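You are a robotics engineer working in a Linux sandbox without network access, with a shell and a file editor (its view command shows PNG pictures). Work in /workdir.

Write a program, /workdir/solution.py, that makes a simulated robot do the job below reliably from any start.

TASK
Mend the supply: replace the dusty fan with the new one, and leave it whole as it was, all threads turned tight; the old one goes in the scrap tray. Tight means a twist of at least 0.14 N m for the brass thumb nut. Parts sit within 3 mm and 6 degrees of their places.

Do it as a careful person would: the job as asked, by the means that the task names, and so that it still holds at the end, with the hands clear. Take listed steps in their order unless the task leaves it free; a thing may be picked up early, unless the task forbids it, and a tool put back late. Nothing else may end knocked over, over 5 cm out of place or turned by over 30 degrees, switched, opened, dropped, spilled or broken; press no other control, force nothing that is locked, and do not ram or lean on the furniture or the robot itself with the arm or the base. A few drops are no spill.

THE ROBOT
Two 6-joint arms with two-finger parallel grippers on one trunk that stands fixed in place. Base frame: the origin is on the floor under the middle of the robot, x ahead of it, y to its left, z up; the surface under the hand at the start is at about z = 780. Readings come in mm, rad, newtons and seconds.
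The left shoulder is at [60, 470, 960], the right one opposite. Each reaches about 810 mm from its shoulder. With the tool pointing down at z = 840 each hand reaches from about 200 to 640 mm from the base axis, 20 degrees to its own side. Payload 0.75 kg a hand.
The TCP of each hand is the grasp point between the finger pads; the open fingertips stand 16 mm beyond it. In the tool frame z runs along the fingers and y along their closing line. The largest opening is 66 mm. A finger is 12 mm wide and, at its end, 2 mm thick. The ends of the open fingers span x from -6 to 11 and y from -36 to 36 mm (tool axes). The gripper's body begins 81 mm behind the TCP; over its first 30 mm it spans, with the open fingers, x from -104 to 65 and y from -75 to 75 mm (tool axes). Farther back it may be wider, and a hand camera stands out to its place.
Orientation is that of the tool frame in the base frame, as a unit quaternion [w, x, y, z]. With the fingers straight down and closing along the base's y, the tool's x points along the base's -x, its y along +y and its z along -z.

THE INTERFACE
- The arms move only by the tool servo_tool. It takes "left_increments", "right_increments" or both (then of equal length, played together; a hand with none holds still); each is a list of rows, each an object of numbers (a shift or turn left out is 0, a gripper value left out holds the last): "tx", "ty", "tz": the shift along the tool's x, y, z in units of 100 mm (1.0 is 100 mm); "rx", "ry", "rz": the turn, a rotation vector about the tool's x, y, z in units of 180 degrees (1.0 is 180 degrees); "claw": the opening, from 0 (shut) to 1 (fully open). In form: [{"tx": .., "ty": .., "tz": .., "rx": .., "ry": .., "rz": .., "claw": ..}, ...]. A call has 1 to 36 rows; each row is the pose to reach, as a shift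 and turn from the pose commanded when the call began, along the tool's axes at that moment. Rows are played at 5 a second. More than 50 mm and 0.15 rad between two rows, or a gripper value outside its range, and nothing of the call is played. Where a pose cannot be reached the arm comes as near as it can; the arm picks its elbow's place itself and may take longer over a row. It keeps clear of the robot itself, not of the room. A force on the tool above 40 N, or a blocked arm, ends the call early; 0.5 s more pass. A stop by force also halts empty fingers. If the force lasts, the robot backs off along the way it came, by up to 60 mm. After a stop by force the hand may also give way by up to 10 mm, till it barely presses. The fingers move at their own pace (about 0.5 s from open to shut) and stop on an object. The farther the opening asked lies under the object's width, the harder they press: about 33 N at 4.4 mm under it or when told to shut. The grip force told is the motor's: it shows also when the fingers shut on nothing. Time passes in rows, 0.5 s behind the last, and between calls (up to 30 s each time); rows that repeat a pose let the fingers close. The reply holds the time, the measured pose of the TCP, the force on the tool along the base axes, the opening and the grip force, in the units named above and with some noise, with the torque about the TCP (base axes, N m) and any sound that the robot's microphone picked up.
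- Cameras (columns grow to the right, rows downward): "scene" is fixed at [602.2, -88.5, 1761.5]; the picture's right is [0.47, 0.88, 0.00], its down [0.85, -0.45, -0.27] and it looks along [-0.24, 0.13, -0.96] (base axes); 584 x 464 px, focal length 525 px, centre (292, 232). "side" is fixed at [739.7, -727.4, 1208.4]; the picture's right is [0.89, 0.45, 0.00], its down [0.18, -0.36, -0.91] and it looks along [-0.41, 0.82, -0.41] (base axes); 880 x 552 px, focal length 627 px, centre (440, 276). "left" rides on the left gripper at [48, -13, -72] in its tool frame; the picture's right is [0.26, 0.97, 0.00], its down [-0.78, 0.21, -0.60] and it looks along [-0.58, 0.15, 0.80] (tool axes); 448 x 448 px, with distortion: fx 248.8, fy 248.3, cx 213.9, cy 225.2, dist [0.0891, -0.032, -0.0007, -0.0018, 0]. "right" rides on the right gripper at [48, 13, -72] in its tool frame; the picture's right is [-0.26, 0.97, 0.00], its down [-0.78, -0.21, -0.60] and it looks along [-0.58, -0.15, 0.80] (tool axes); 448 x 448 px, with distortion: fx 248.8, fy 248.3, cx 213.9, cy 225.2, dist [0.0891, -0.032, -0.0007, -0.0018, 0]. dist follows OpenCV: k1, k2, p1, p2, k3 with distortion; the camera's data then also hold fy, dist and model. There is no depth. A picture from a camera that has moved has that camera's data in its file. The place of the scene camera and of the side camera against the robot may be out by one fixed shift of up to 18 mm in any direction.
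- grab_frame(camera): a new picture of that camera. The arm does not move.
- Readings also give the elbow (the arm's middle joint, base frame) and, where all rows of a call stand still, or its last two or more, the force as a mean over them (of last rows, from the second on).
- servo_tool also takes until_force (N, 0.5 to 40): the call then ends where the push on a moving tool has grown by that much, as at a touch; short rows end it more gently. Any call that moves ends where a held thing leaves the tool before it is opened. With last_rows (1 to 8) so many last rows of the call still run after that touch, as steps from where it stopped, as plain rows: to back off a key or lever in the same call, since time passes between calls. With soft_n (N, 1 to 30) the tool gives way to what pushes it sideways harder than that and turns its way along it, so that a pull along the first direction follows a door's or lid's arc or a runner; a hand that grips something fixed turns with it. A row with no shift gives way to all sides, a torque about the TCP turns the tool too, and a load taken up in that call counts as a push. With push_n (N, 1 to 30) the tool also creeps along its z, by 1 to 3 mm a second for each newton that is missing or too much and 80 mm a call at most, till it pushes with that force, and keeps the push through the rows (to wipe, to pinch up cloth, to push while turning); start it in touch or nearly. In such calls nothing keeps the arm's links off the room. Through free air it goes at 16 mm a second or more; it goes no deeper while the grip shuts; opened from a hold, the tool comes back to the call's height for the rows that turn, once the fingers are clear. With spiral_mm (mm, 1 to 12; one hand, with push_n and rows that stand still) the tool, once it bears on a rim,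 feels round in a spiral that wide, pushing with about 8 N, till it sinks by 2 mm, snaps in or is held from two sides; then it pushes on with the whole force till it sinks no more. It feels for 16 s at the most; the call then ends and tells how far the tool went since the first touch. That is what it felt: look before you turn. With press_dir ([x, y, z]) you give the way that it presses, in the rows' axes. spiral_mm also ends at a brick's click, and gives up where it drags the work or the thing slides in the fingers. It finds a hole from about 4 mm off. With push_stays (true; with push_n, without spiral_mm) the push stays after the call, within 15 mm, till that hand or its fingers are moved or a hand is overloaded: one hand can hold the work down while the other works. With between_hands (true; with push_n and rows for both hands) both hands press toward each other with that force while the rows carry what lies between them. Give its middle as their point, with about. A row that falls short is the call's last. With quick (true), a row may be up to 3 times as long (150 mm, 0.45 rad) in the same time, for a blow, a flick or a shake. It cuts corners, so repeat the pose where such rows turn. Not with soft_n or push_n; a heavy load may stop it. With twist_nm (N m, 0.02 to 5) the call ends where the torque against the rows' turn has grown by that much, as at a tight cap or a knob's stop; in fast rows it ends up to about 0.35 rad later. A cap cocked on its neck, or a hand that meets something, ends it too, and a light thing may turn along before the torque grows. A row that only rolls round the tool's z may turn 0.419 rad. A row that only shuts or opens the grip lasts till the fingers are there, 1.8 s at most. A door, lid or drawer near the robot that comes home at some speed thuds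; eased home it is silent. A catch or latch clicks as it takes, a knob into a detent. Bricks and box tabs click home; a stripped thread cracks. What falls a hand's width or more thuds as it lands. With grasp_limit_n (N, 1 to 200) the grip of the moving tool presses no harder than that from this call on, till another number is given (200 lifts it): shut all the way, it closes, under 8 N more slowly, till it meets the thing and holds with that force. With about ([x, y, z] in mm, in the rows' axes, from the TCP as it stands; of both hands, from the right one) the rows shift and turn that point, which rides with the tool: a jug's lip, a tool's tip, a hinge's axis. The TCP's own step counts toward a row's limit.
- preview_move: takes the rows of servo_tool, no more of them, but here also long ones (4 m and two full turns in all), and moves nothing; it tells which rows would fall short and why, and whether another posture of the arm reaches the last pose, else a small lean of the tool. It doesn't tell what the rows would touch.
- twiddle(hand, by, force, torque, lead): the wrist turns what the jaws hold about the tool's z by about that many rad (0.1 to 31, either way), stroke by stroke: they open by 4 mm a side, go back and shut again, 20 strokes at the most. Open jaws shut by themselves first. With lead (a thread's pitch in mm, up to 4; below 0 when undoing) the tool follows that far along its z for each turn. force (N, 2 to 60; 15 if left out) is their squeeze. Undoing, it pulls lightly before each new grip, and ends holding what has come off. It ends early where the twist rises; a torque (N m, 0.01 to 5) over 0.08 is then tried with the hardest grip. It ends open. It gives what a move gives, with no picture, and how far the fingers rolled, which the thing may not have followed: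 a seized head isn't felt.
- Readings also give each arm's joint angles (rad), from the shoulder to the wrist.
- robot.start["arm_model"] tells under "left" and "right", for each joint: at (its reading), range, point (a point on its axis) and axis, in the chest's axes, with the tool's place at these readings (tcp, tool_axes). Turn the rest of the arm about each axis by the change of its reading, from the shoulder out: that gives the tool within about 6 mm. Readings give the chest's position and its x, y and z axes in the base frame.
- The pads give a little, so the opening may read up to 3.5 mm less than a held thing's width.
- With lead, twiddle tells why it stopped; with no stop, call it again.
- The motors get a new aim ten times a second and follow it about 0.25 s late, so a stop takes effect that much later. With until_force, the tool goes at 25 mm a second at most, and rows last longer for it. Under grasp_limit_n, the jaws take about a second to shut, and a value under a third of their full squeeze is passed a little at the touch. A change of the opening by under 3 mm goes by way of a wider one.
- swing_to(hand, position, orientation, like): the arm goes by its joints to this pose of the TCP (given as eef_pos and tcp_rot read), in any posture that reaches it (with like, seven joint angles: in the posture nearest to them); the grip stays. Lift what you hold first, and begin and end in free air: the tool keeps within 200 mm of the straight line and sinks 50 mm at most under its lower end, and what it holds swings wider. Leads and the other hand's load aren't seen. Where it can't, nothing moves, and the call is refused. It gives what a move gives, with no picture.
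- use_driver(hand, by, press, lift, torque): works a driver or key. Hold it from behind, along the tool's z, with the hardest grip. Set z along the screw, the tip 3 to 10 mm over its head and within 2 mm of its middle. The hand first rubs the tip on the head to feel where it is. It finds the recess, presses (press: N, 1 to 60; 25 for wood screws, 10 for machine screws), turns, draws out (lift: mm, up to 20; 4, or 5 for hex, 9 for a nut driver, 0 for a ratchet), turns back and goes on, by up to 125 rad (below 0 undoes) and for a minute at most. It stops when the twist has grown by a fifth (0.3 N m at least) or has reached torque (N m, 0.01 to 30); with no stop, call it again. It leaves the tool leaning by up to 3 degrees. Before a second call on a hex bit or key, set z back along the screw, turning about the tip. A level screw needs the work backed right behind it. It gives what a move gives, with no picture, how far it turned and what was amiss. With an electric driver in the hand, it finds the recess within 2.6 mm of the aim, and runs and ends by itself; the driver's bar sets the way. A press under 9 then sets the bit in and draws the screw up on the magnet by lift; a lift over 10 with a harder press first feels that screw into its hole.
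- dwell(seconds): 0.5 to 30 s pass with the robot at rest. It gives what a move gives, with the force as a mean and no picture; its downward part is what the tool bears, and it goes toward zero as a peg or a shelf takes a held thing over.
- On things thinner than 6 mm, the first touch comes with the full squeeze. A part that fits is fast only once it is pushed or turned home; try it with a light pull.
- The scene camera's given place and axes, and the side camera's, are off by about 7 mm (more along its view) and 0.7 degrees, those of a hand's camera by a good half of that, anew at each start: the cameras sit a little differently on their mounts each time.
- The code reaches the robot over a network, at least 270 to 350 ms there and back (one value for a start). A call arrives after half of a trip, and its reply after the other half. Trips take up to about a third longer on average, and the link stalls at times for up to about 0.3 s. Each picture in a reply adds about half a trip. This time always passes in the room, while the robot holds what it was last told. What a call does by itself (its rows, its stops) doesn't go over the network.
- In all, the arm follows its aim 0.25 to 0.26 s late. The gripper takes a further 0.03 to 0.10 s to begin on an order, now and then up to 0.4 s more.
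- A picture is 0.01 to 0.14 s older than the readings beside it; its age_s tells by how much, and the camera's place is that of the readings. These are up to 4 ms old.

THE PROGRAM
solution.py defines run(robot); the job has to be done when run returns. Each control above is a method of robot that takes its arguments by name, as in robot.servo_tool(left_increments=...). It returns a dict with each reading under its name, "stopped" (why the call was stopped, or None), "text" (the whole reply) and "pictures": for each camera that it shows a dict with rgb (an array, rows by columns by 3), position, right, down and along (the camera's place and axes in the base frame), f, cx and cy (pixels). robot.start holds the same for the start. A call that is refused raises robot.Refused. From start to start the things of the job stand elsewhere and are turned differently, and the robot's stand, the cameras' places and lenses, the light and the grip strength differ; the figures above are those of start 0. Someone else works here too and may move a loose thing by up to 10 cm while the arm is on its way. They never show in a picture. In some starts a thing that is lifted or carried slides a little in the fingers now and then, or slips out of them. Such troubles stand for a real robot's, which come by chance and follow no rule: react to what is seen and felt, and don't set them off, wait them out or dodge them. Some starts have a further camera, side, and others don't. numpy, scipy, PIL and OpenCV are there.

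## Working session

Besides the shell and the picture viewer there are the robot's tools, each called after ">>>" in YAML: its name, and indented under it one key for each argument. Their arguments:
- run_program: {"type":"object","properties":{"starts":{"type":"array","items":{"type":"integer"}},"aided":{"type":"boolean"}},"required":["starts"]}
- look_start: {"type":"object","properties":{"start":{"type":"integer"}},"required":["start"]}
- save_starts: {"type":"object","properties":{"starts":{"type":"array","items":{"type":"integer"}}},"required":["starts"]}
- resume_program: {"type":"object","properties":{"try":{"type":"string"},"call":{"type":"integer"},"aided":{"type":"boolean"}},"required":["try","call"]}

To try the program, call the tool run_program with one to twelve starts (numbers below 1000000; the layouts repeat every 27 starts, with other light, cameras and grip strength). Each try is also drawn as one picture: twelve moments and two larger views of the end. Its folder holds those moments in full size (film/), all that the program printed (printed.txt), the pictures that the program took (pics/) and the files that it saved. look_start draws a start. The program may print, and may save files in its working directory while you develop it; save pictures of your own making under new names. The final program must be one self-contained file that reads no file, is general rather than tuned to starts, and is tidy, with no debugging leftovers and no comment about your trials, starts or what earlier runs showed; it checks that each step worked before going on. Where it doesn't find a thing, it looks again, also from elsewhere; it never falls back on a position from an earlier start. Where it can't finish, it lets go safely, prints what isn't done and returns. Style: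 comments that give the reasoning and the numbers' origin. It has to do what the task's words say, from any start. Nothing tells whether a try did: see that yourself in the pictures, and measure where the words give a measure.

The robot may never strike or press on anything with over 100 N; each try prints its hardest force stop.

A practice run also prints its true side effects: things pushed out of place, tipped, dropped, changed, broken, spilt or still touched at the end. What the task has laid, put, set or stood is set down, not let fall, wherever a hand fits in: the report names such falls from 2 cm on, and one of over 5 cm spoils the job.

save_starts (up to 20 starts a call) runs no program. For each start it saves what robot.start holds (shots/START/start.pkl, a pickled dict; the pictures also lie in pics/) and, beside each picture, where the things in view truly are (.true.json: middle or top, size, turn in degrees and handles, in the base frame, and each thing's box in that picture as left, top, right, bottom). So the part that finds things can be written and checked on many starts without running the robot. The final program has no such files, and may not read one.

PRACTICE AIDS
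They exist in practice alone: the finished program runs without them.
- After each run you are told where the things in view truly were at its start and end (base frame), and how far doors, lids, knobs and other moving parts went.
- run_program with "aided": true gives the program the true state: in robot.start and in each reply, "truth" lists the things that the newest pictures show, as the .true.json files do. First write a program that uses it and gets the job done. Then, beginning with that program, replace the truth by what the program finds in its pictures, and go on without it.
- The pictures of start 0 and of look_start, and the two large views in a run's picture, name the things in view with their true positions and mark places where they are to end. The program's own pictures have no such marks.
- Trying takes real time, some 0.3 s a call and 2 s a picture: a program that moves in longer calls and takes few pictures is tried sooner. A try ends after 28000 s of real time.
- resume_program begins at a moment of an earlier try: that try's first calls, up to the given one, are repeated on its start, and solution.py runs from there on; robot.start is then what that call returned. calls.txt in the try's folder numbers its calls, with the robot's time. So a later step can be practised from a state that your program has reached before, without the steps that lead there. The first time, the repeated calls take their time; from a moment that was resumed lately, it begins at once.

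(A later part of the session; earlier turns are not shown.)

```bash
cd /workdir && cat src/a_head.py src/b_edges.py src/c_models.py
```

```text
import collections
import itertools

import cv2
import numpy as np
from scipy.spatial.transform import Rotation


# ---------------------------------------------------------------------------------------------
# Rigid motions.  Poses are 4 x 4 matrices, lengths are in mm.
# ---------------------------------------------------------------------------------------------

def pose(R=None, p=(0, 0, 0)):
    T = np.eye(4)
    if R is not None:
        T[:3, :3] = R
    T[:3, 3] = p
    return T


def shift(x, y, z):
    return pose(None, (x, y, z))


def rot(vector):
    return cv2.Rodrigues(np.asarray(vector, float))[0]


def rotvec(R):
    return Rotation.from_matrix(R[:3, :3]).as_rotvec()


def flat(x, y, z, yaw):
    """Pose of a thing that lies level, turned by yaw (rad) about the vertical."""
    return pose(rot((0, 0, yaw)), (x, y, z))


def inv(T):
    return pose(T[:3, :3].T, -T[:3, :3].T @ T[:3, 3])


def apply(T, points):
    return np.asarray(points, float) @ T[:3, :3].T + T[:3, 3]


def small(T):
    """The six numbers (shift, rotation vector) of a pose."""
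    return np.concatenate([T[:3, 3], rotvec(T)])


def from_small(v):
    return pose(rot(v[3:]), v[:3])


def yaw_of(T):
    return np.arctan2(T[1, 0], T[0, 0])


def tilt_of(T):
    """Angle (degrees) between a pose's z and the z of the frame that it is given in."""
    return np.degrees(np.arccos(np.clip(T[2, 2], -1, 1)))


def wrap(angle, period=2 * np.pi):
    return (angle + period / 2) % period - period / 2


def norm(v):
    return float(np.linalg.norm(v))


def unit(v):
    v = np.asarray(v, float)
    return v / np.maximum(np.linalg.norm(v, axis=-1, keepdims=True), 1e-9)


# ---------------------------------------------------------------------------------------------
# Pictures, and fitting the known edges of a thing to them
# ---------------------------------------------------------------------------------------------

class View:
    """One picture with its lens, and the camera's pose as the robot gives it."""

    def __init__(self, picture):
        self.rgb = np.asarray(picture["rgb"], np.float32) / 255
        self.height, self.width = self.rgb.shape[:2]
        self.f = np.array([picture["f"], picture.get("fy") or picture["f"]], float)
        self.centre = np.array([picture["cx"], picture["cy"]], float) - 0.5
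        dist = picture.get("dist")
        self.dist = np.zeros(5) if dist is None else np.asarray(dist, float)
        u, _, vt = np.linalg.svd(np.stack([picture[k] for k in ("right", "down", "along")], 1))
        self.given = pose(u @ vt, picture["position"])

    def project(self, points):
        """Pixels of points given in the camera's frame; far outside for what cannot be seen."""
        z = points[..., 2]
        x, y = points[..., 0] / np.maximum(z, 1), points[..., 1] / np.maximum(z, 1)
        k1, k2, p1, p2, k3 = self.dist
        r2 = np.minimum(x * x + y * y, 2.2)     # the lens formula folds back beyond the picture
        gain = 1 + r2 * (k1 + r2 * (k2 + r2 * k3))
        return self.centre + self.f * np.stack([x * gain + 2 * p1 * x * y + p2 * (r2 + 2 * x * x),
                                                y * gain + 2 * p2 * x * y + p1 * (r2 + 2 * y * y)], -1)

    def inside(self, pixels, margin=1.0):
        return np.all((pixels >= margin) & (pixels <= [self.width - 1 - margin, self.height - 1 - margin]), -1)

    def sample(self, pixels, image=None):
        """Colours at an array of pixels whose last axis is (column, row)."""
        image = self.rgb if image is None else image
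        grid = np.clip(pixels, -1e4, 1e4).astype(np.float32).reshape(pixels.shape[0], -1, 2)
        values = cv2.remap(image, grid, None, cv2.INTER_LINEAR, borderMode=cv2.BORDER_REPLICATE)
        return values.reshape(pixels.shape[:-1] + image.shape[2:])

    def mask(self, solids):
        """The pixels covered by convex solids, each given by points in the camera's frame."""
        covered = np.zeros((self.height, self.width), np.uint8)
        for points in solids:
            hull = cv2.convexHull(np.clip(self.project(points), -3000, 3000).round().astype(np.int32))
            cv2.fillConvexPoly(covered, hull, 1)
        return covered


# How the colour changes across an edge, towards its normal, as weights of red, green and blue.
ANY = np.zeros(3)
LIGHTER = np.ones(3) / np.sqrt(3)
BLUER = unit([-1, 0, 1])
REDDER = unit([0.5, -1, 0])


class Edges:
    """Points on a thing's edges, each with the edge's direction, its normal and its contrast."""

    def __init__(self):
        self.points, self.along, self.across, self.contrast = (np.zeros((0, 3)) for _ in range(4))
        self.group = np.zeros(0, "U8")

    def add(self, group, points, along, across, contrast):
        for name, new in (("points", points), ("along", along), ("across", across), ("contrast", contrast)):
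            setattr(self, name, np.vstack([getattr(self, name), np.broadcast_to(new, points.shape)]))
        self.group = np.append(self.group, [group] * len(points))
        return self

    def line(self, group, a, b, across, contrast, step):
        a, b = np.asarray(a, float), np.asarray(b, float)
        count = max(1, round(norm(b - a) / step))
        part = (np.arange(count)[:, None] + 0.5) / count
        return self.add(group, a + part * (b - a), unit(b - a), across, contrast)

    def circle(self, group, centre, radius, contrast, count):
        angle = (np.arange(count) + 0.5) * 2 * np.pi / count
        out = np.stack([np.cos(angle), np.sin(angle), 0 * angle], 1)
        return self.add(group, centre + radius * out, np.cross([0, 0, 1], out), out, contrast)

    def rectangle(self, group, centre, half_x, half_y, contrast, step, corner=0.0):
        x, y = np.eye(3)[:2]
        for out, along, far, half in ((x, y, half_x, half_y), (y, x, half_y, half_x)):
            for side in (-1, 1):
                middle = centre + side * far * out
                self.line(group, middle - (half - corner) * along, middle + (half - corner) * along,
                          side * out, contrast, step)
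        return self

    def where(self, keep):
        part = Edges()
        for name in vars(part):
            setattr(part, name, getattr(self, name)[keep])
        return part

    def joined(self, other, T, group):
        """These edges with those of another thing that lies at T."""
        R = T[:3, :3].T
        return self.where(slice(None)).add(group, apply(T, other.points), other.along @ R, other.across @ R,
                                           other.contrast)

    def in_picture(self, view, T):
        """Pixels and unit normals in the picture, for the thing at T in the camera's frame."""
        points = apply(T, self.points)
        pixels = view.project(points)
        along = unit(view.project(points + 0.1 * self.along @ T[:3, :3].T) - pixels)
        across = view.project(points + 0.1 * self.across @ T[:3, :3].T) - pixels
        normals = along[:, ::-1] * [1, -1]
        return pixels, normals * np.where(np.sum(normals * across, 1) < 0, -1, 1)[:, None]

    def visible(self, view, T, hidden=None):
        pixels = view.project(apply(T, self.points))
        keep = view.inside(pixels, 3)
        if hidden is not None:
            keep &= view.sample(pixels, hidden.astype(np.float32)) < 0.01
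        return self.where(keep)


def edge_strength(view, edges, pixels, normals, offsets):
    """How well the picture shows each edge, at some offsets (px) along the edge's normal."""
    along = normals[:, ::-1] * [1, -1]
    grid = (pixels[:, None, None, None] + offsets[:, None, None, None] * normals[:, None, None, None]
            + np.array([-0.75, 0.75])[:, None, None] * normals[:, None, None, None]
            + np.array([-1.0, 0, 1])[:, None] * along[:, None, None, None])
    colours = view.sample(grid)
    step = colours[:, :, 1].mean(2) - colours[:, :, 0].mean(2)
    drift = colours[:, :, :, 2].mean(2) - colours[:, :, :, 0].mean(2)
    signed = np.einsum("nsc,nc->ns", step, edges.contrast)
    strength = np.where(edges.contrast.any(1)[:, None], signed, np.linalg.norm(step, axis=2))
    # An edge that runs across the expected one, such as the wood's grain, counts for less.
    return strength - 0.5 * np.linalg.norm(drift, axis=2), strength


def match_edges(view, edges, T, reach, least=0.02):
    """For each point the best edge within reach (px): its pixel, the normal, and if there is one."""
    pixels, normals = edges.in_picture(view, T)
    offsets = np.arange(-reach - 0.5, reach + 0.75, 0.5)
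    quality, strength = edge_strength(view, edges, pixels, normals, offsets)
    before, middle, after = strength[:, :-2], strength[:, 1:-1], strength[:, 2:]
    peaks = (middle >= before) & (middle > after) & (quality[:, 1:-1] > least)
    score = np.where(peaks, quality[:, 1:-1] / (1 + (offsets[1:-1] / reach) ** 2), 0)
    best = score.argmax(1)
    a, b, c = (v[np.arange(len(best)), best] for v in (before, middle, after))
    offset = offsets[1:-1][best] + 0.25 * (a - c) / np.minimum(a - 2 * b + c, -1e-6)
    return pixels + offset[:, None] * normals, normals, score.max(1) > 0


class Fit:
    """A fitted pose in the camera's frame, with what speaks for it."""

    def __init__(self, T, edges, agrees, spread):
        self.T, self.edges, self.agrees, self.spread = T, edges, agrees, spread
        self.count = int(agrees.sum())

    def share(self, *groups):
        """The part of the visible points (of these groups) that lie on an edge in the picture."""
        chosen = np.isin(self.edges.group, groups) if groups else np.ones(len(self.agrees), bool)
        return float(self.agrees[chosen].mean()) if chosen.sum() >= 4 else 0.0


def fit_edges(view, edges, T, sigma, hidden=None, reaches=(4, 3, 2, 1.5), prior=None):
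    """Moves the pose T till the edges lie on those in the picture.

    sigma (six numbers, mm and degrees, in the thing's own axes) is how far the pose may be from
    the prior; it holds the directions that the visible edges leave open."""
    prior = T if prior is None else prior
    weight = 1 / (np.asarray(sigma, float) * [1, 1, 1, np.pi / 180, np.pi / 180, np.pi / 180]) ** 2
    nudges = [from_small(v) for v in np.eye(6) * 1e-4]
    information = np.diag(weight)
    for reach in reaches:
        seen = edges.visible(view, T, hidden)
        if len(seen.points) < 8:
            return Fit(T, seen, np.zeros(len(seen.points), bool), np.linalg.inv(information))
        targets, normals, found = match_edges(view, seen, T, reach)

        def misses(candidate):
            return np.sum((view.project(apply(candidate, seen.points)) - targets) * normals, 1)

        for _ in range(4):
            miss = misses(T)
            slopes = np.stack([misses(T @ nudge) - miss for nudge in nudges], 1) / 1e-4
            # Neighbouring points share their errors, so each counts as good to 1 px only.
            trust = found / (1 + (miss / (0.3 * reach)) ** 2)
            information = slopes.T @ (trust[:, None] * slopes) + np.diag(weight)
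            T = T @ from_small(-np.linalg.solve(information,
                                                slopes.T @ (trust * miss) + weight * small(inv(prior) @ T)))
    return Fit(T, seen, found & (np.abs(misses(T)) < 0.8), np.linalg.inv(information))


class Chart:
    """A picture redrawn on a plane, for a coarse search: there a thing keeps its shape as it moves."""

    def __init__(self, view, plane, half, hidden=None):
        self.plane, self.eye = plane, inv(plane)[:3, 3]
        self.step = 1.4 * norm(self.eye) / view.f[0]        # mm for a cell, a little over a pixel
        self.middle = int(half / self.step)
        x, y = np.meshgrid(*[np.arange(-self.middle, self.middle + 1) * self.step] * 2)
        pixels = view.project(apply(plane, np.stack([x, y, 0 * x], -1)))
        self.rgb = view.sample(pixels, cv2.GaussianBlur(view.rgb, (0, 0), 0.7))
        self.seen = view.inside(pixels)
        if hidden is not None:
            self.seen &= view.sample(pixels, hidden.astype(np.float32)) < 0.01
        self.slopes = [cv2.Sobel(self.rgb, cv2.CV_32F, *d, scale=1 / 8) for d in ((1, 0), (0, 1))]
        self.votes = {}

    def cells(self, points):
        """Where points in the plane's frame appear in the chart (column, row)."""
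        seen_at = self.eye + (points - self.eye) * (self.eye[2] / (self.eye[2] - points[..., 2:]))
        return seen_at[..., :2] / self.step + self.middle

    def votes_for(self, direction, contrast):
        """From 0 to 1 for each cell: is there an edge with this normal (in 16ths of a turn) near by?"""
        key = (direction, *contrast)
        if key not in self.votes:
            c, s = np.float32([np.cos(direction * np.pi / 8), np.sin(direction * np.pi / 8)])
            across = c * self.slopes[0] + s * self.slopes[1]
            along = np.linalg.norm(s * self.slopes[0] - c * self.slopes[1], axis=2)
            strength = across @ contrast.astype(np.float32) if contrast.any() else np.linalg.norm(across, axis=2)
            votes = np.clip((strength - along) / (np.abs(strength) + 0.025), 0, 1) * self.seen
            self.votes[key] = (votes + cv2.dilate(votes, np.ones((3, 3)))) / 2
        return self.votes[key]

    def search(self, edges, poses, reach, count=1):
        """Slides the thing from each pose by up to reach (mm) in the plane; the best places first."""
        reach, found = int(reach / self.step), []
        for T in poses:
            local = inv(self.plane) @ T
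            points = apply(local, edges.points)
            cells = self.cells(points)
            along, across = (self.cells(points + 0.1 * d @ local[:3, :3].T) - cells
                             for d in (edges.along, edges.across))
            normals = along[:, ::-1] * [1, -1]
            normals *= np.sign(np.sum(normals * across, 1))[:, None]
            directions = np.round(np.arctan2(normals[:, 1], normals[:, 0]) * 8 / np.pi).astype(int) % 16
            total = np.zeros((2 * reach + 1,) * 2, np.float32)
            for (u, v), direction, contrast in zip(cells.round().astype(int), directions, edges.contrast):
                if reach <= min(u, v) and max(u, v) <= 2 * self.middle - reach:
                    total += self.votes_for(direction, contrast)[v - reach:v + reach + 1, u - reach:u + reach + 1]
            scale = self.step * (1 - points[:, 2].mean() / self.eye[2])
            for _ in range(count):
                v, u = np.unravel_index(total.argmax(), total.shape)
                found.append((total[v, u], self.plane @ shift((u - reach) * scale, (v - reach) * scale, 0) @ local))
                cv2.circle(total, (int(u), int(v)), 4, 0, -1)
        found.sort(key=lambda pair: -pair[0])
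        distinct = []
        for _, T in found:
            if all(norm(T[:3, 3] - other[:3, 3]) > 4 * self.step for other in distinct):
                distinct.append(T)
        return distinct[:count]

# ---------------------------------------------------------------------------------------------
# The things' shapes
# ---------------------------------------------------------------------------------------------

FULL_GAP = 66.0
TABLE_Z = 780.0
LID_HEIGHT = 50.0
LID_HALF = (75.0, 43.0)
SEAT = np.array([25.0, 0.0, 0.0])
STUDS = np.array([[5.0, -20.0, 0.0], [45.0, 20.0, 0.0]])
STUD_HEIGHT = 35.0
HALF = 25.0
FAN_HEIGHT, GUARD_HEIGHT, NUT_HEIGHT = 20.0, 7.0, 14.0
NUT_RADIUS = 10.0
NUT_SEATED, NUT_FREE = 27.0, 31.0
TRAY_HALF, TRAY_HEIGHT, TRAY_FLOOR = (65.0, 55.0), 28.0, 4.0


def box(x0, x1, y0, y1, z0, z1):
    return np.array([(x, y, z) for x in (x0, x1) for y in (y0, y1) for z in (z0, z1)], float)


def drum(centre, radius, z0, z1):
    angle = np.arange(12) * np.pi / 6
    return np.array([(radius * np.cos(a), radius * np.sin(a), z) for a in angle for z in (z0, z1)]) + centre


LID_TINT = unit([-0.2, 0.1, 1])


def lid_edges():
    edges = Edges()
    for x in np.arange(-66, -23, 6):
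        for side in (-1, 1):
            edges.line("slot", (x + side * 1.2, -26, 0), (x + side * 1.2, 26, 0), (side, 0, 0), LIGHTER, 6.5)
            edges.line("slot end", (x - 0.2, side * 28, 0), (x + 0.2, side * 28, 0), (0, side, 0), LIGHTER, 1)
    for x in (-69, 69):
        for y in (-37, 37):
            edges.circle("screw", (x, y, 0), 2.05, LIGHTER, 8)
    return edges.rectangle("outline", np.array([0, 0, -1.1]), 74.15, 42.15, -LID_TINT, 2.5, corner=2)


LID = lid_edges()


def frame_edges(z, bore, tint):
    """What fans and guard share: a square top with a round opening and four corner holes."""
    edges = Edges().rectangle("outline", np.array([0, 0, z]), 24.85, 24.85, -tint, 2.5, corner=1.5)
    for x in (-20, 20):
        for y in (-20, 20):
            edges.circle("hole", (x, y, z), 2.4, LIGHTER, 10)
    return edges.circle("bore", (0, 0, z), bore, LIGHTER, 56)


def fan_edges(tint):
    return frame_edges(FAN_HEIGHT, 22.95, tint).circle("label", (0, 0, FAN_HEIGHT - 0.5), 10.5, -LIGHTER, 28)


def guard_edges():
    edges = frame_edges(GUARD_HEIGHT, 22.3, ANY)
    for radius in (11.5, 17.5):
        for side in (-1, 1):
            edges.circle("ring", (0, 0, GUARD_HEIGHT), radius + 0.85 * side, -side * LIGHTER, 32)
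    edges = edges.where((edges.group == "outline") | (np.abs(edges.points[:, :2]).min(1) > 2.0))
    for along, across in (np.eye(3)[[0, 1]], np.eye(3)[[1, 0]]):
        for far in (-20.3, -14.5, -8.5, 8.5, 14.5, 20.3):
            for side in (-1, 1):
                middle = far * along + side * across + (0, 0, GUARD_HEIGHT)
                edges.add("bar", middle[None], along, side * across, -LIGHTER)
    return edges


def nut_edges(eye):
    """The outline of a thumb nut's head, and its hole, as seen from the point eye."""
    near = unit([eye[0], eye[1], 0])
    top = Edges().circle("rim", (0, 0, NUT_HEIGHT - 0.4), 9.7, ANY, 64)
    low = Edges().circle("skirt", (0, 0, 4.0), 9.7, ANY, 64)
    edges = top.where(top.across @ near < 0.2).joined(low.where(low.across @ near > 0.3), np.eye(4), "skirt")
    return edges.circle("hole", (0, 0, NUT_HEIGHT), 2.1, ANY, 16)


def tray_edges(eye):
    """The tray's outline against the table: its foot where a wall faces the eye, else its rim."""
    rim, foot = (Edges().rectangle("outline", np.array([0, 0, z]), *TRAY_HALF, -REDDER, 5, corner=10)
                 for z in (TRAY_HEIGHT, 0))
    facing = np.sum((eye - rim.points) * rim.across, 1) > 0
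    return rim.where(~facing).joined(foot.where(facing), np.eye(4), "outline")


OPENING = Edges().circle("top", (0, 0, 0), 22.0, LIGHTER, 56)


def finger_edges(gap):
    """The three edges that outline each fingertip, in the tool's frame."""
    edges = Edges()
    for side in (-1, 1):
        def point(x, y, z):
            return np.array([x, side * (gap / 2 + y), z])
        edges.line("tip", point(7.3, 0.0, 15.4), point(-0.5, -0.15, 15.0), (0, 0, 1), LIGHTER, 0.8)
        edges.line("back", point(-2.17, 0.0, 12.95), point(-13.87, 3.2, -21.05), (-1, 0, 0), LIGHTER, 1.8)
        edges.line("front", point(8.74, 2.33, 13.2), point(14.79, 13.78, -14.8), (1, 0, 0), LIGHTER, 1.5)
    return edges


def finger_solids(gap):
    """Each finger as a convex solid, 1 mm too large, up to where it leaves the picture."""
    solids = []
    for side in (-1, 1):
        tip = box(-2.5, 9.3, -1, 2.6, 16, 16)
        root = box(-23, 22.5, 4.5, 28, -45, -45)
        solids.append((np.vstack([tip, root]) + [0, gap / 2, 0]) * [1, side, 1])
    return solids


def nominal_mount(side):
    """The hand camera in the tool's frame: 50 mm off the axis, 15 degrees round it, 72 mm back."""
    turn = rot((0, 0, np.radians(15 if side == "right" else -15)))
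    return pose(turn @ [[0, -0.8, -0.6], [1, 0, 0], [0, -0.6, 0.8]], turn @ [50, 0, -72])
```

```bash
cd /workdir && cat src/d_kin.py src/d_parts.py
```

```text
# ---------------------------------------------------------------------------------------------
# The arm's kinematics
# ---------------------------------------------------------------------------------------------

class Chain:
    """Forward and inverse kinematics of one arm, from the model that the robot gives."""

    def __init__(self, model, chest):
        self.used = [i for i, axis in enumerate(model["axis"]) if norm(axis) > 0.5]
        self.at = np.array(model["at"])[self.used]
        self.range = np.array(model["range"])[self.used]
        self.points = apply(chest, np.array(model["point"])[self.used])
        self.axes = unit(np.array(model["axis"])[self.used] @ chest[:3, :3].T)
        u, _, vt = np.linalg.svd(np.array(model["tool_axes"]).T)
        self.tool = chest @ pose(u @ vt, model["tcp"])
        self.shoulder = self.points[1]
        self.span = norm(self.points[2] - self.points[1]) + norm(self.points[4] - self.points[2])
        upper, fore = self.points[2] - self.points[1], self.points[4] - self.points[2]
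        self.straight = self.at[2] - np.arccos(unit(upper) @ unit(fore))    # the elbow's reading then
        self.hand_length = norm(self.tool[:3, 3] - self.points[4])

    def forward(self, q):
        """The tool's pose and the Jacobian (shift and turn in base axes for each joint)."""
        T, points, axes = np.eye(4), [], []
        for angle, point, axis in zip(q - self.at, self.points, self.axes):
            points.append(apply(T, point))
            axes.append(T[:3, :3] @ axis)
            R = rot(axis * angle)
            T = T @ pose(R, point - R @ point)
        T = T @ self.tool
        return T, np.hstack([np.cross(axes, T[:3, 3] - points), axes]).T

    def inverse(self, T, q):
        """The joint angles next to q that give the pose T (whatever their ranges), or None."""
        q = np.array(q, float)
        for _ in range(40):
            now, jacobian = self.forward(q)
            error = difference(T, now)
            if norm(error[:3]) < 0.005 and norm(error[3:]) < 2e-5:
                return q
            step = np.linalg.lstsq(jacobian, error, rcond=None)[0]
            q += step * min(1, 0.3 / np.abs(step).max())
        return None

    def facing(self, T):
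        """Joint angles to start from for the pose T: the waist and the hand are turned towards it."""
        def bearing(v):
            return np.arctan2(v[1], v[0])
        q = self.at.copy()
        turn = wrap(bearing(self.wrist(T) - self.shoulder) - bearing(self.wrist(self.tool) - self.shoulder))
        q[0] += turn * self.axes[0, 2]
        q[5] += wrap(yaw_of(T) - yaw_of(self.tool) - turn) * self.axes[5, 2]
        return q

    def wrist(self, T):
        return T[:3, 3] - self.hand_length * T[:3, 2]

    def slack(self, T):
        """By how many mm the arm could still stretch with the tool at T."""
        return self.span - norm(self.wrist(T) - self.shoulder)


def difference(A, B):
    """From pose B to pose A: the shift and the rotation vector, in the axes that they are given in."""
    return np.concatenate([A[:3, 3] - B[:3, 3], rotvec(A[:3, :3] @ B[:3, :3].T)])


def moved(T, d):
    """The pose that lies by the difference d from T."""
    return pose(rot(d[3:]) @ T[:3, :3], T[:3, 3] + d[:3])


class Kind:
    """A kind of loose thing.  Its origin is the middle of its underside."""

    def __init__(self, name, half, height, edges, symmetry, pads=None):
        self.name, self.half, self.height, self.symmetry = name, np.broadcast_to(half, 2), height, symmetry
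        self.edges_from = edges if callable(edges) else lambda eye: edges
        self.pads = pads        # how far over its underside the middle of the finger pads goes
        self.round = symmetry == 0
        self.opening = 32.0 if self.round else FULL_GAP

    def solid(self, margin):
        if self.round:
            return drum((0, 0, 0), self.half[0] + margin, -margin, self.height + margin)
        x, y = self.half + margin
        return box(-x, x, -y, y, -margin, self.height + margin)

    def refined(self, view, T, hidden, sigma, prior):
        fit = fit_edges(view, self.edges_from(inv(T)[:3, 3]), T, sigma, hidden, prior=prior)
        marks = [fit.share(group) for group in set(fit.edges.group) - {"skirt", "bar"}
                 if np.sum(fit.edges.group == group) >= 8]
        fit.score = (np.mean(marks) + min(marks)) / 2 if marks and fit.count >= 20 else 0.0
        return fit

    def fits(self, view, guess, hidden, doubt, sigma, turn):
        """Fits near the guess: first from the guess itself, then from a search within doubt (mm)
        and turn (degrees) of it.  sigma is as for fit_edges."""
        yield self.refined(view, guess, hidden, sigma, guess)
        edges = self.edges_from(inv(guess)[:3, 3])
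        turns = [0] if self.round else np.radians(np.linspace(-turn, turn, 1 + 2 * int(np.ceil(turn / 5))))
        poses = [guess @ flat(0, 0, rise * sigma[2], angle) for angle in turns for rise in (-1, 0, 1)]
        chart = Chart(view, guess @ shift(0, 0, self.height), doubt + 1.8 * self.half[0] + 10, hidden)
        found = [self.refined(view, T, hidden, sigma, T) for T in chart.search(edges, poses, doubt, 5)]
        yield from sorted(found, key=lambda fit: -fit.score)


def label_print(view, T):
    """The print on the hub of a fan at T in the camera's frame, ready to be correlated."""
    x, y = np.meshgrid(*[np.linspace(-9, 9, 37)] * 2)
    grey = view.sample(view.project(apply(T, np.stack([x, y, 0 * x + FAN_HEIGHT - 0.5], -1)))).mean(2)
    inside = np.hypot(x, y) < 8.6
    ink = cv2.GaussianBlur(np.where(inside, np.median(grey[inside]) - grey, 0), (0, 0), 1.2)
    return inside * (ink - ink[inside].mean()) / (ink[inside].std() * np.sqrt(inside.sum()) + 1e-9)


NUT = Kind("thumb nut", NUT_RADIUS, NUT_HEIGHT, nut_edges, 0, pads=8.5)
GUARD = Kind("guard", HALF, GUARD_HEIGHT, guard_edges(), 4, pads=7.0)
OLD_FAN = Kind("dusty fan", HALF, FAN_HEIGHT, fan_edges(ANY), 4, pads=10.0)
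NEW_FAN = Kind("new fan", HALF, FAN_HEIGHT, fan_edges(BLUER), 4, pads=10.0)
TRAY = Kind("scrap tray", TRAY_HALF, TRAY_HEIGHT, tray_edges, 2)
```

```bash
cd /workdir && cat src/e_arm.py
```

```text
# ---------------------------------------------------------------------------------------------
# One arm: moving it, and knowing where its tool truly is
# ---------------------------------------------------------------------------------------------

class Trouble(Exception):
    """A step did not work, and the job cannot go on as planned."""


class Slipped(Trouble):
    """What a hand held has left its jaws."""

    def __init__(self, arm):
        super().__init__(f"the {arm.held.kind.name} slipped out of the {arm.side} hand")
        self.arm = arm


DOWN = pose(np.diag([-1.0, 1.0, -1.0]))     # the tool over a level frame, fingers down
TIP = 15.2
TICK = 2 * np.pi / 4096
MOST_ROLL = 3.03
# How far the aim must lead each joint (rad) before it turns, downwards and upwards in its angle.
LEAD = np.array([[-2.5, -37, -8, -3, -5, -3], [2.5, -7, 1, 3, 2, 3]]) / 1000
LEAD_ROOM = np.array([6, 28, 0, 16, 12, 10]) / 1000
LEAST_SLACK = 12.0


class Arm:
    def __init__(self, robot, side, latest):
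        self.robot, self.side, self.latest = robot, side, latest
        chest = pose(np.array(latest["chest axes"]).T, latest["chest position"])
        self.chain = Chain(latest["arm_model"][side], chest)
        self.aim = self.read
        self.lead = LEAD.copy()
        self.error = np.zeros(6)                # from the read pose to the true one
        self.mount = inv(nominal_mount(side))   # the tool in the camera's frame
        self.mount_share = 0.0                  # how much of the fingers' outline speaks for that
        self.held, self.hold = None, None       # the part in the jaws, and its pose in the tool's frame

    def reading(self, name):
        return np.array(self.latest[f"{self.side}_{name}"], float)

    @property
    def read(self):
        w, x, y, z = self.reading("tcp_rot")
        return pose(Rotation.from_quat([x, y, z, w]).as_matrix(), self.reading("eef_pos"))

    @property
    def joints(self):
        return self.reading("joint angles")[self.chain.used]

    @property
    def gap(self):
        return float(self.reading("finger_gap"))

    @property
    def tool(self):
        return moved(self.read, self.error)

    @property
    def camera(self):
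        return self.tool @ inv(self.mount)

    def as_read(self, T):
        return moved(T, -self.error)

    def call(self, control, **arguments):
        try:
            reply = getattr(self.robot, control)(**arguments)
        except self.robot.Refused as refusal:
            raise Trouble(f"{control} was refused: {refusal}") from None
        self.latest.update(reply)
        return reply

    def play(self, aims, gap=None, **options):
        """Plays the poses as rows.  Gives why they did not all run, or None."""
        poses = []
        for aim in aims:
            before = poses[-1] if poses else self.aim
            step = small(inv(before) @ aim)
            rolls = norm(step[:5]) < 1e-3
            count = int(max(norm(step[:3]) / 49, norm(step[3:]) / (0.415 if rolls else 0.148))) + 1
            poses += [before @ from_small(step * k / count) for k in range(1, count + 1)]
        for first in range(0, len(poses), 36):
            batch = poses[first:first + 36]
            claw = {} if gap is None else {"claw": gap / FULL_GAP}
            steps = [small(inv(self.aim) @ aim) / np.repeat([100, np.pi], 3) for aim in batch]
            rows = [dict(zip(("tx", "ty", "tz", "rx", "ry", "rz"), step.tolist()), **claw) for step in steps]
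            reply = self.call("servo_tool", **{f"{self.side}_increments": rows}, **options)
            stop = reply["stopped"] or ("out of reach" if "out of reach" in reply["text"] else None)
            self.aim = self.read if stop else batch[-1]
            if self.held and self.gap < 2 * self.held.kind.half[0] - 6:
                raise Slipped(self)
            if stop:
                return stop
        return None

    @property
    def roll_sign(self):
        return float(np.sign(self.chain.axes[5] @ self.chain.tool[:3, 2]))

    @property
    def aims(self):
        """The angles that the joints are told to take."""
        aims = self.chain.inverse(self.aim, self.joints)
        return self.joints if aims is None else aims

    def pose_for(self, aims):
        aims = np.clip(aims, self.chain.range[:, 0] + 0.004, self.chain.range[:, 1] - 0.004)
        aims[2] = max(aims[2], self.chain.straight + 0.05)
        return self.chain.forward(aims)[0]

    def with_shoulder(self, lead):
        """The present aim, but with the shoulder's leading its angle by so much (rad)."""
        aims = self.aims
        aims[1] = self.joints[1] + lead
        return self.pose_for(aims)

    @property
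    def resting(self):
        """An aim under which the arm stays where it is."""
        return self.with_shoulder(self.lead[:, 1].mean())

    def bearing(self, extra=0.0):
        """An aim under which the tool just begins to sink; each extra mrad presses with some 1.5 N."""
        return self.with_shoulder(self.lead[1, 1] + extra)

    def follow(self, path, gap=None, free=True):
        """Runs through joint angles, each aim leading its joint in the way that it has to turn.

        The shoulder goes on creeping while its aim leads, so its lead is taken back at the end.
        A move through free air shows how good the leads were."""
        start = q = self.joints
        leads, ways, rows = self.aims - q, np.zeros(6), []
        moving = np.ptp([q] + path, axis=0) > TICK / 2
        for angles in path:
            ways = np.where(moving & (np.abs(angles - q) > 1e-5), np.sign(angles - q), ways)
            leads = np.select([ways < 0, ways > 0], self.lead, leads)
            q = angles
            rows.append(self.pose_for(q + leads))
        leads[1] = self.lead[:, 1].mean()
        stop = self.play(rows + rows[-1:] * 2 + [self.pose_for(q + leads)], gap)
        if free and not stop:
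            self.learn(ways, q - self.joints, stuck=np.abs(self.joints - start) < TICK / 2)
        return stop

    def learn(self, ways, short, stuck):
        """Changes the leads of the joints that turned these ways and ended short by so much."""
        # The elbow's miss moves the tool as half of it at the shoulder and half at the wrist would.
        short[[1, 4]] += short[2] / 2
        short = np.where(stuck, ways * np.maximum(1.5 * np.abs(short), 3 * TICK), short)
        short = np.clip(short, -0.02, 0.02) * np.abs(ways)
        self.lead += short * np.where([ways < 0, ways > 0], 0.55, [0.2, 0.45, 0, 0.3, 0.2, 0.2])
        self.lead = np.clip(self.lead, LEAD - LEAD_ROOM, LEAD + LEAD_ROOM)

    def leaned(self, T):
        """The true pose T, leaning about its TCP no more than it takes to bring it within reach."""
        for _ in range(5):
            short = LEAST_SLACK - self.chain.slack(self.as_read(T))
            if short > 0:
                axis = np.cross(T[:3, 2], unit(self.chain.wrist(T) - self.chain.shoulder))
                T = pose(rot(axis / (axis @ axis) * short / self.chain.hand_length) @ T[:3, :3], T[:3, 3])
        return T

    def way(self, goal, step):
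        """Joint angles that lead to a pose in steps of at most so many mm, easing in and out.

        The wrist goes in a straight line, which stays within reach if both ends do, and the hand
        rolls whichever way keeps its last joint within range."""
        q = self.joints
        start, wrist = self.chain.forward(q)[0], self.chain.wrist
        swing = np.cross(start[:3, 2], goal[:3, 2])
        swing = unit(swing) * np.arctan2(norm(swing), start[:3, 2] @ goal[:3, 2])
        travel = max(norm(goal[:3, 3] - start[:3, 3]), norm(wrist(goal) - wrist(start)))
        roll = rotvec((rot(swing) @ start[:3, :3]).T @ goal[:3, :3])[2]
        count = int(np.ceil(1.25 * max(travel / step, norm(swing) / 0.1, min(abs(roll), 0.8) / 0.12, 0.1)))
        parts = np.arange(1, count + 1) / count
        parts -= 0.25 * np.sin(2 * np.pi * parts) / (2 * np.pi)
        path = []
        for t in parts:
            R = rot(swing * t) @ start[:3, :3]
            point = wrist(start) + t * (wrist(goal) - wrist(start)) + self.chain.hand_length * R[:, 2]
            q = self.chain.inverse(pose(R, point), q)
            if q is None:
                raise Trouble(f"the {self.side} hand cannot reach {goal[:3, 3].round()}")
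            path.append(q)
        roll = np.clip(wrap(q[5] + self.roll_sign * roll), -MOST_ROLL, MOST_ROLL) - q[5]
        # Rows that only roll may be three times as fast, so most of a long roll comes first.
        ahead = np.sign(roll) * max(abs(roll) - 0.1 * count, 0)
        ahead = ahead if abs(ahead) > 0.5 else 0.0
        ahead = np.clip(self.joints[5] + ahead, -MOST_ROLL, MOST_ROLL) - self.joints[5] if ahead else 0.0
        return ahead, [q + np.eye(6)[5] * (ahead + t * (roll - ahead)) for q, t in zip(path, parts)]

    def move(self, goal, gap=None, step=35, free=True):
        """To a true pose, as near as the soft joints get at one go (2 to 3 mm)."""
        target = self.as_read(self.leaned(goal))
        ahead, path = self.way(target, step)
        stop = None
        if ahead:
            stop = self.play(self.roll_rows(self.resting, ahead * self.roll_sign), gap)
            path = self.way(target, step)[1]
        stop = stop or self.follow(path, gap, free)
        if stop and free:
            raise Trouble(f"the {self.side} hand was stopped: {stop}")

    def raise_by(self, height, step, free=True):
        self.move(shift(0, 0, height) @ self.tool, step=step, free=free)

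    def tap(self, down):
        """Lowers (or lifts) the tool by a few mm with the shoulder alone; gives how far it went."""
        change, before = np.zeros(6), self.read[2, 3]
        change[1] = -down / self.chain.forward(self.joints)[1][2, 1]
        self.follow([self.joints + change], free=False)
        return before - self.read[2, 3]

    def correct(self, d, height):
        """Moves the tool by a few mm, with as few joints as will do.

        Every joint that turns stops up to 1 mm off at the tool.  The waist and the wrist's pitch
        are the finest, and the shoulder alone moves the tool almost straight up or down; the price
        is a third of a degree of tilt for each mm along the arm."""
        jacobian = self.chain.forward(self.joints)[1]
        joints = [0, 4, 5] + ([1] if abs(d[2]) > height else [])
        rows = [0, 1, 5] + ([2] if abs(d[2]) > height else [])
        change = np.zeros(6)
        change[joints] = np.linalg.solve(jacobian[np.ix_(rows, joints)], d[rows])
        self.follow([self.joints + change])

    def roll_rows(self, start, angle):
        count = int(np.ceil(abs(angle) / 0.41))
        return [start @ flat(0, 0, 0, angle * k / count) for k in range(1, count + 1)]

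    @property
    def roll(self):
        """The last joint's angle; it grows as a nut is screwed in."""
        return self.joints[5] * self.roll_sign

    def roll_to(self, roll, start, gap):
        """Sets the jaws at the aim start, and then turns the last joint alone."""
        rows = self.roll_rows(start, roll - self.roll)
        stop = self.play([start] * 2 + rows + rows[-1:], gap)
        if stop:
            raise Trouble(f"the {self.side} hand was stopped: {stop}")

    def twist(self, angle, step, torque):
        """Rolls by an angle in steps, or till the twist has grown by the torque; gives whether it has."""
        start = self.bearing()
        self.play([start] * 3, 0)
        rows = [start @ flat(0, 0, 0, turn) for turn in np.linspace(0, angle, int(angle / step) + 2)]
        return self.play(rows[1:], twist_nm=torque) is not None

    def touch_down(self, most):
        """Taps downwards till two taps in a row find the way blocked; gives whether they did."""
        lowest = self.read[2, 3] - most
        while self.read[2, 3] > lowest:
            if self.tap(3.5) < 1.2 and self.tap(4.5) < 1.5:
                return True
        return False

    def set_gap(self, gap):
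        self.play([self.resting] * 3, gap)

    def grip(self, part, place):
        """Shuts the jaws on a part that lies at this place.  They centre it and square it up."""
        hold = inv(self.tool) @ (self.in_line(place) if part.kind.round else place)
        self.set_gap(0)
        if abs(self.gap - 2 * part.kind.half[0] + 1) > 4:
            self.set_gap(part.kind.opening)
            raise Trouble(f"the {self.side} hand missed the {part.kind.name}")
        across = hold[:3, np.abs(hold[1, :2]).argmax()]
        middle = apply(hold, (0, 0, part.kind.pads)) * [1, 0, 1]
        R = rot(np.cross(across, [0, np.sign(across[1]), 0])) @ hold[:3, :3]
        self.held, self.hold = part, pose(R, middle) @ shift(0, 0, -part.kind.pads)

    def let_go(self, gap):
        self.held = None
        self.set_gap(gap)

    def in_line(self, T):
        """The level pose at T's position that is turned as the hand is."""
        return flat(*T[:3, 3], np.arctan2(-self.tool[0, 1], self.tool[1, 1]))

    def swing(self, T):
        """To a pose by the robot's own joint move, after which the aim is known exactly."""
        x, y, z, w = Rotation.from_matrix(T[:3, :3]).as_quat()
        like = np.zeros(7)
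        like[self.chain.used] = self.chain.inverse(T, self.chain.facing(T))
        self.call("swing_to", hand=self.side, position=T[:3, 3].tolist(), orientation=[w, x, y, z],
                  like=like.tolist())
        self.aim = T

    def picture(self):
        view = View(self.robot.grab_frame(camera=self.side)["pictures"][self.side])
        if self.mount_share < 0.97 and self.gap > FULL_GAP - 3:
            self.calibrate(view)
        return view

    def calibrate(self, view):
        """Finds the tool in the camera's frame from the outline of the open fingers."""
        edges, nominal = finger_edges(self.gap), inv(nominal_mount(self.side))
        depths = [shift(0, 0, depth) @ nominal for depth in range(-12, 13, 3)]
        found = Chart(view, shift(*nominal[:3, 3]), 100).search(edges, depths, 10, 5)
        for rough in [self.mount] + found:
            fit = fit_edges(view, edges, rough, (5, 5, 5, 0.3, 0.3, 0.3), reaches=(10, 6, 3, 2, 1.5), prior=nominal)
            if fit.share() > max(self.mount_share, 0.8):
                self.mount, self.mount_share = fit.T, fit.share()

    def fingers(self):
        return [apply(self.mount, solid) for solid in finger_solids(self.gap)]

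    def in_front(self):
        """What hides the things beyond the hand from its camera."""
        held = [apply(self.mount @ self.hold, self.held.kind.solid(1.5))] if self.held else []
        return self.fingers() + held

    def sees(self, T, height):
        """The place of a level thing at a known height that is seen at T in the camera's frame.

        That it is level and how high it lies tell how far the arm's readings are off."""
        self.error[3:] = rotvec(rot(np.cross((self.camera @ T)[:3, 2], [0, 0, 1])) @ rot(self.error[3:]))
        self.error[2] += height - (self.camera @ T)[2, 3]
        seen = self.camera @ T
        return flat(*seen[:3, 3], yaw_of(seen))
```

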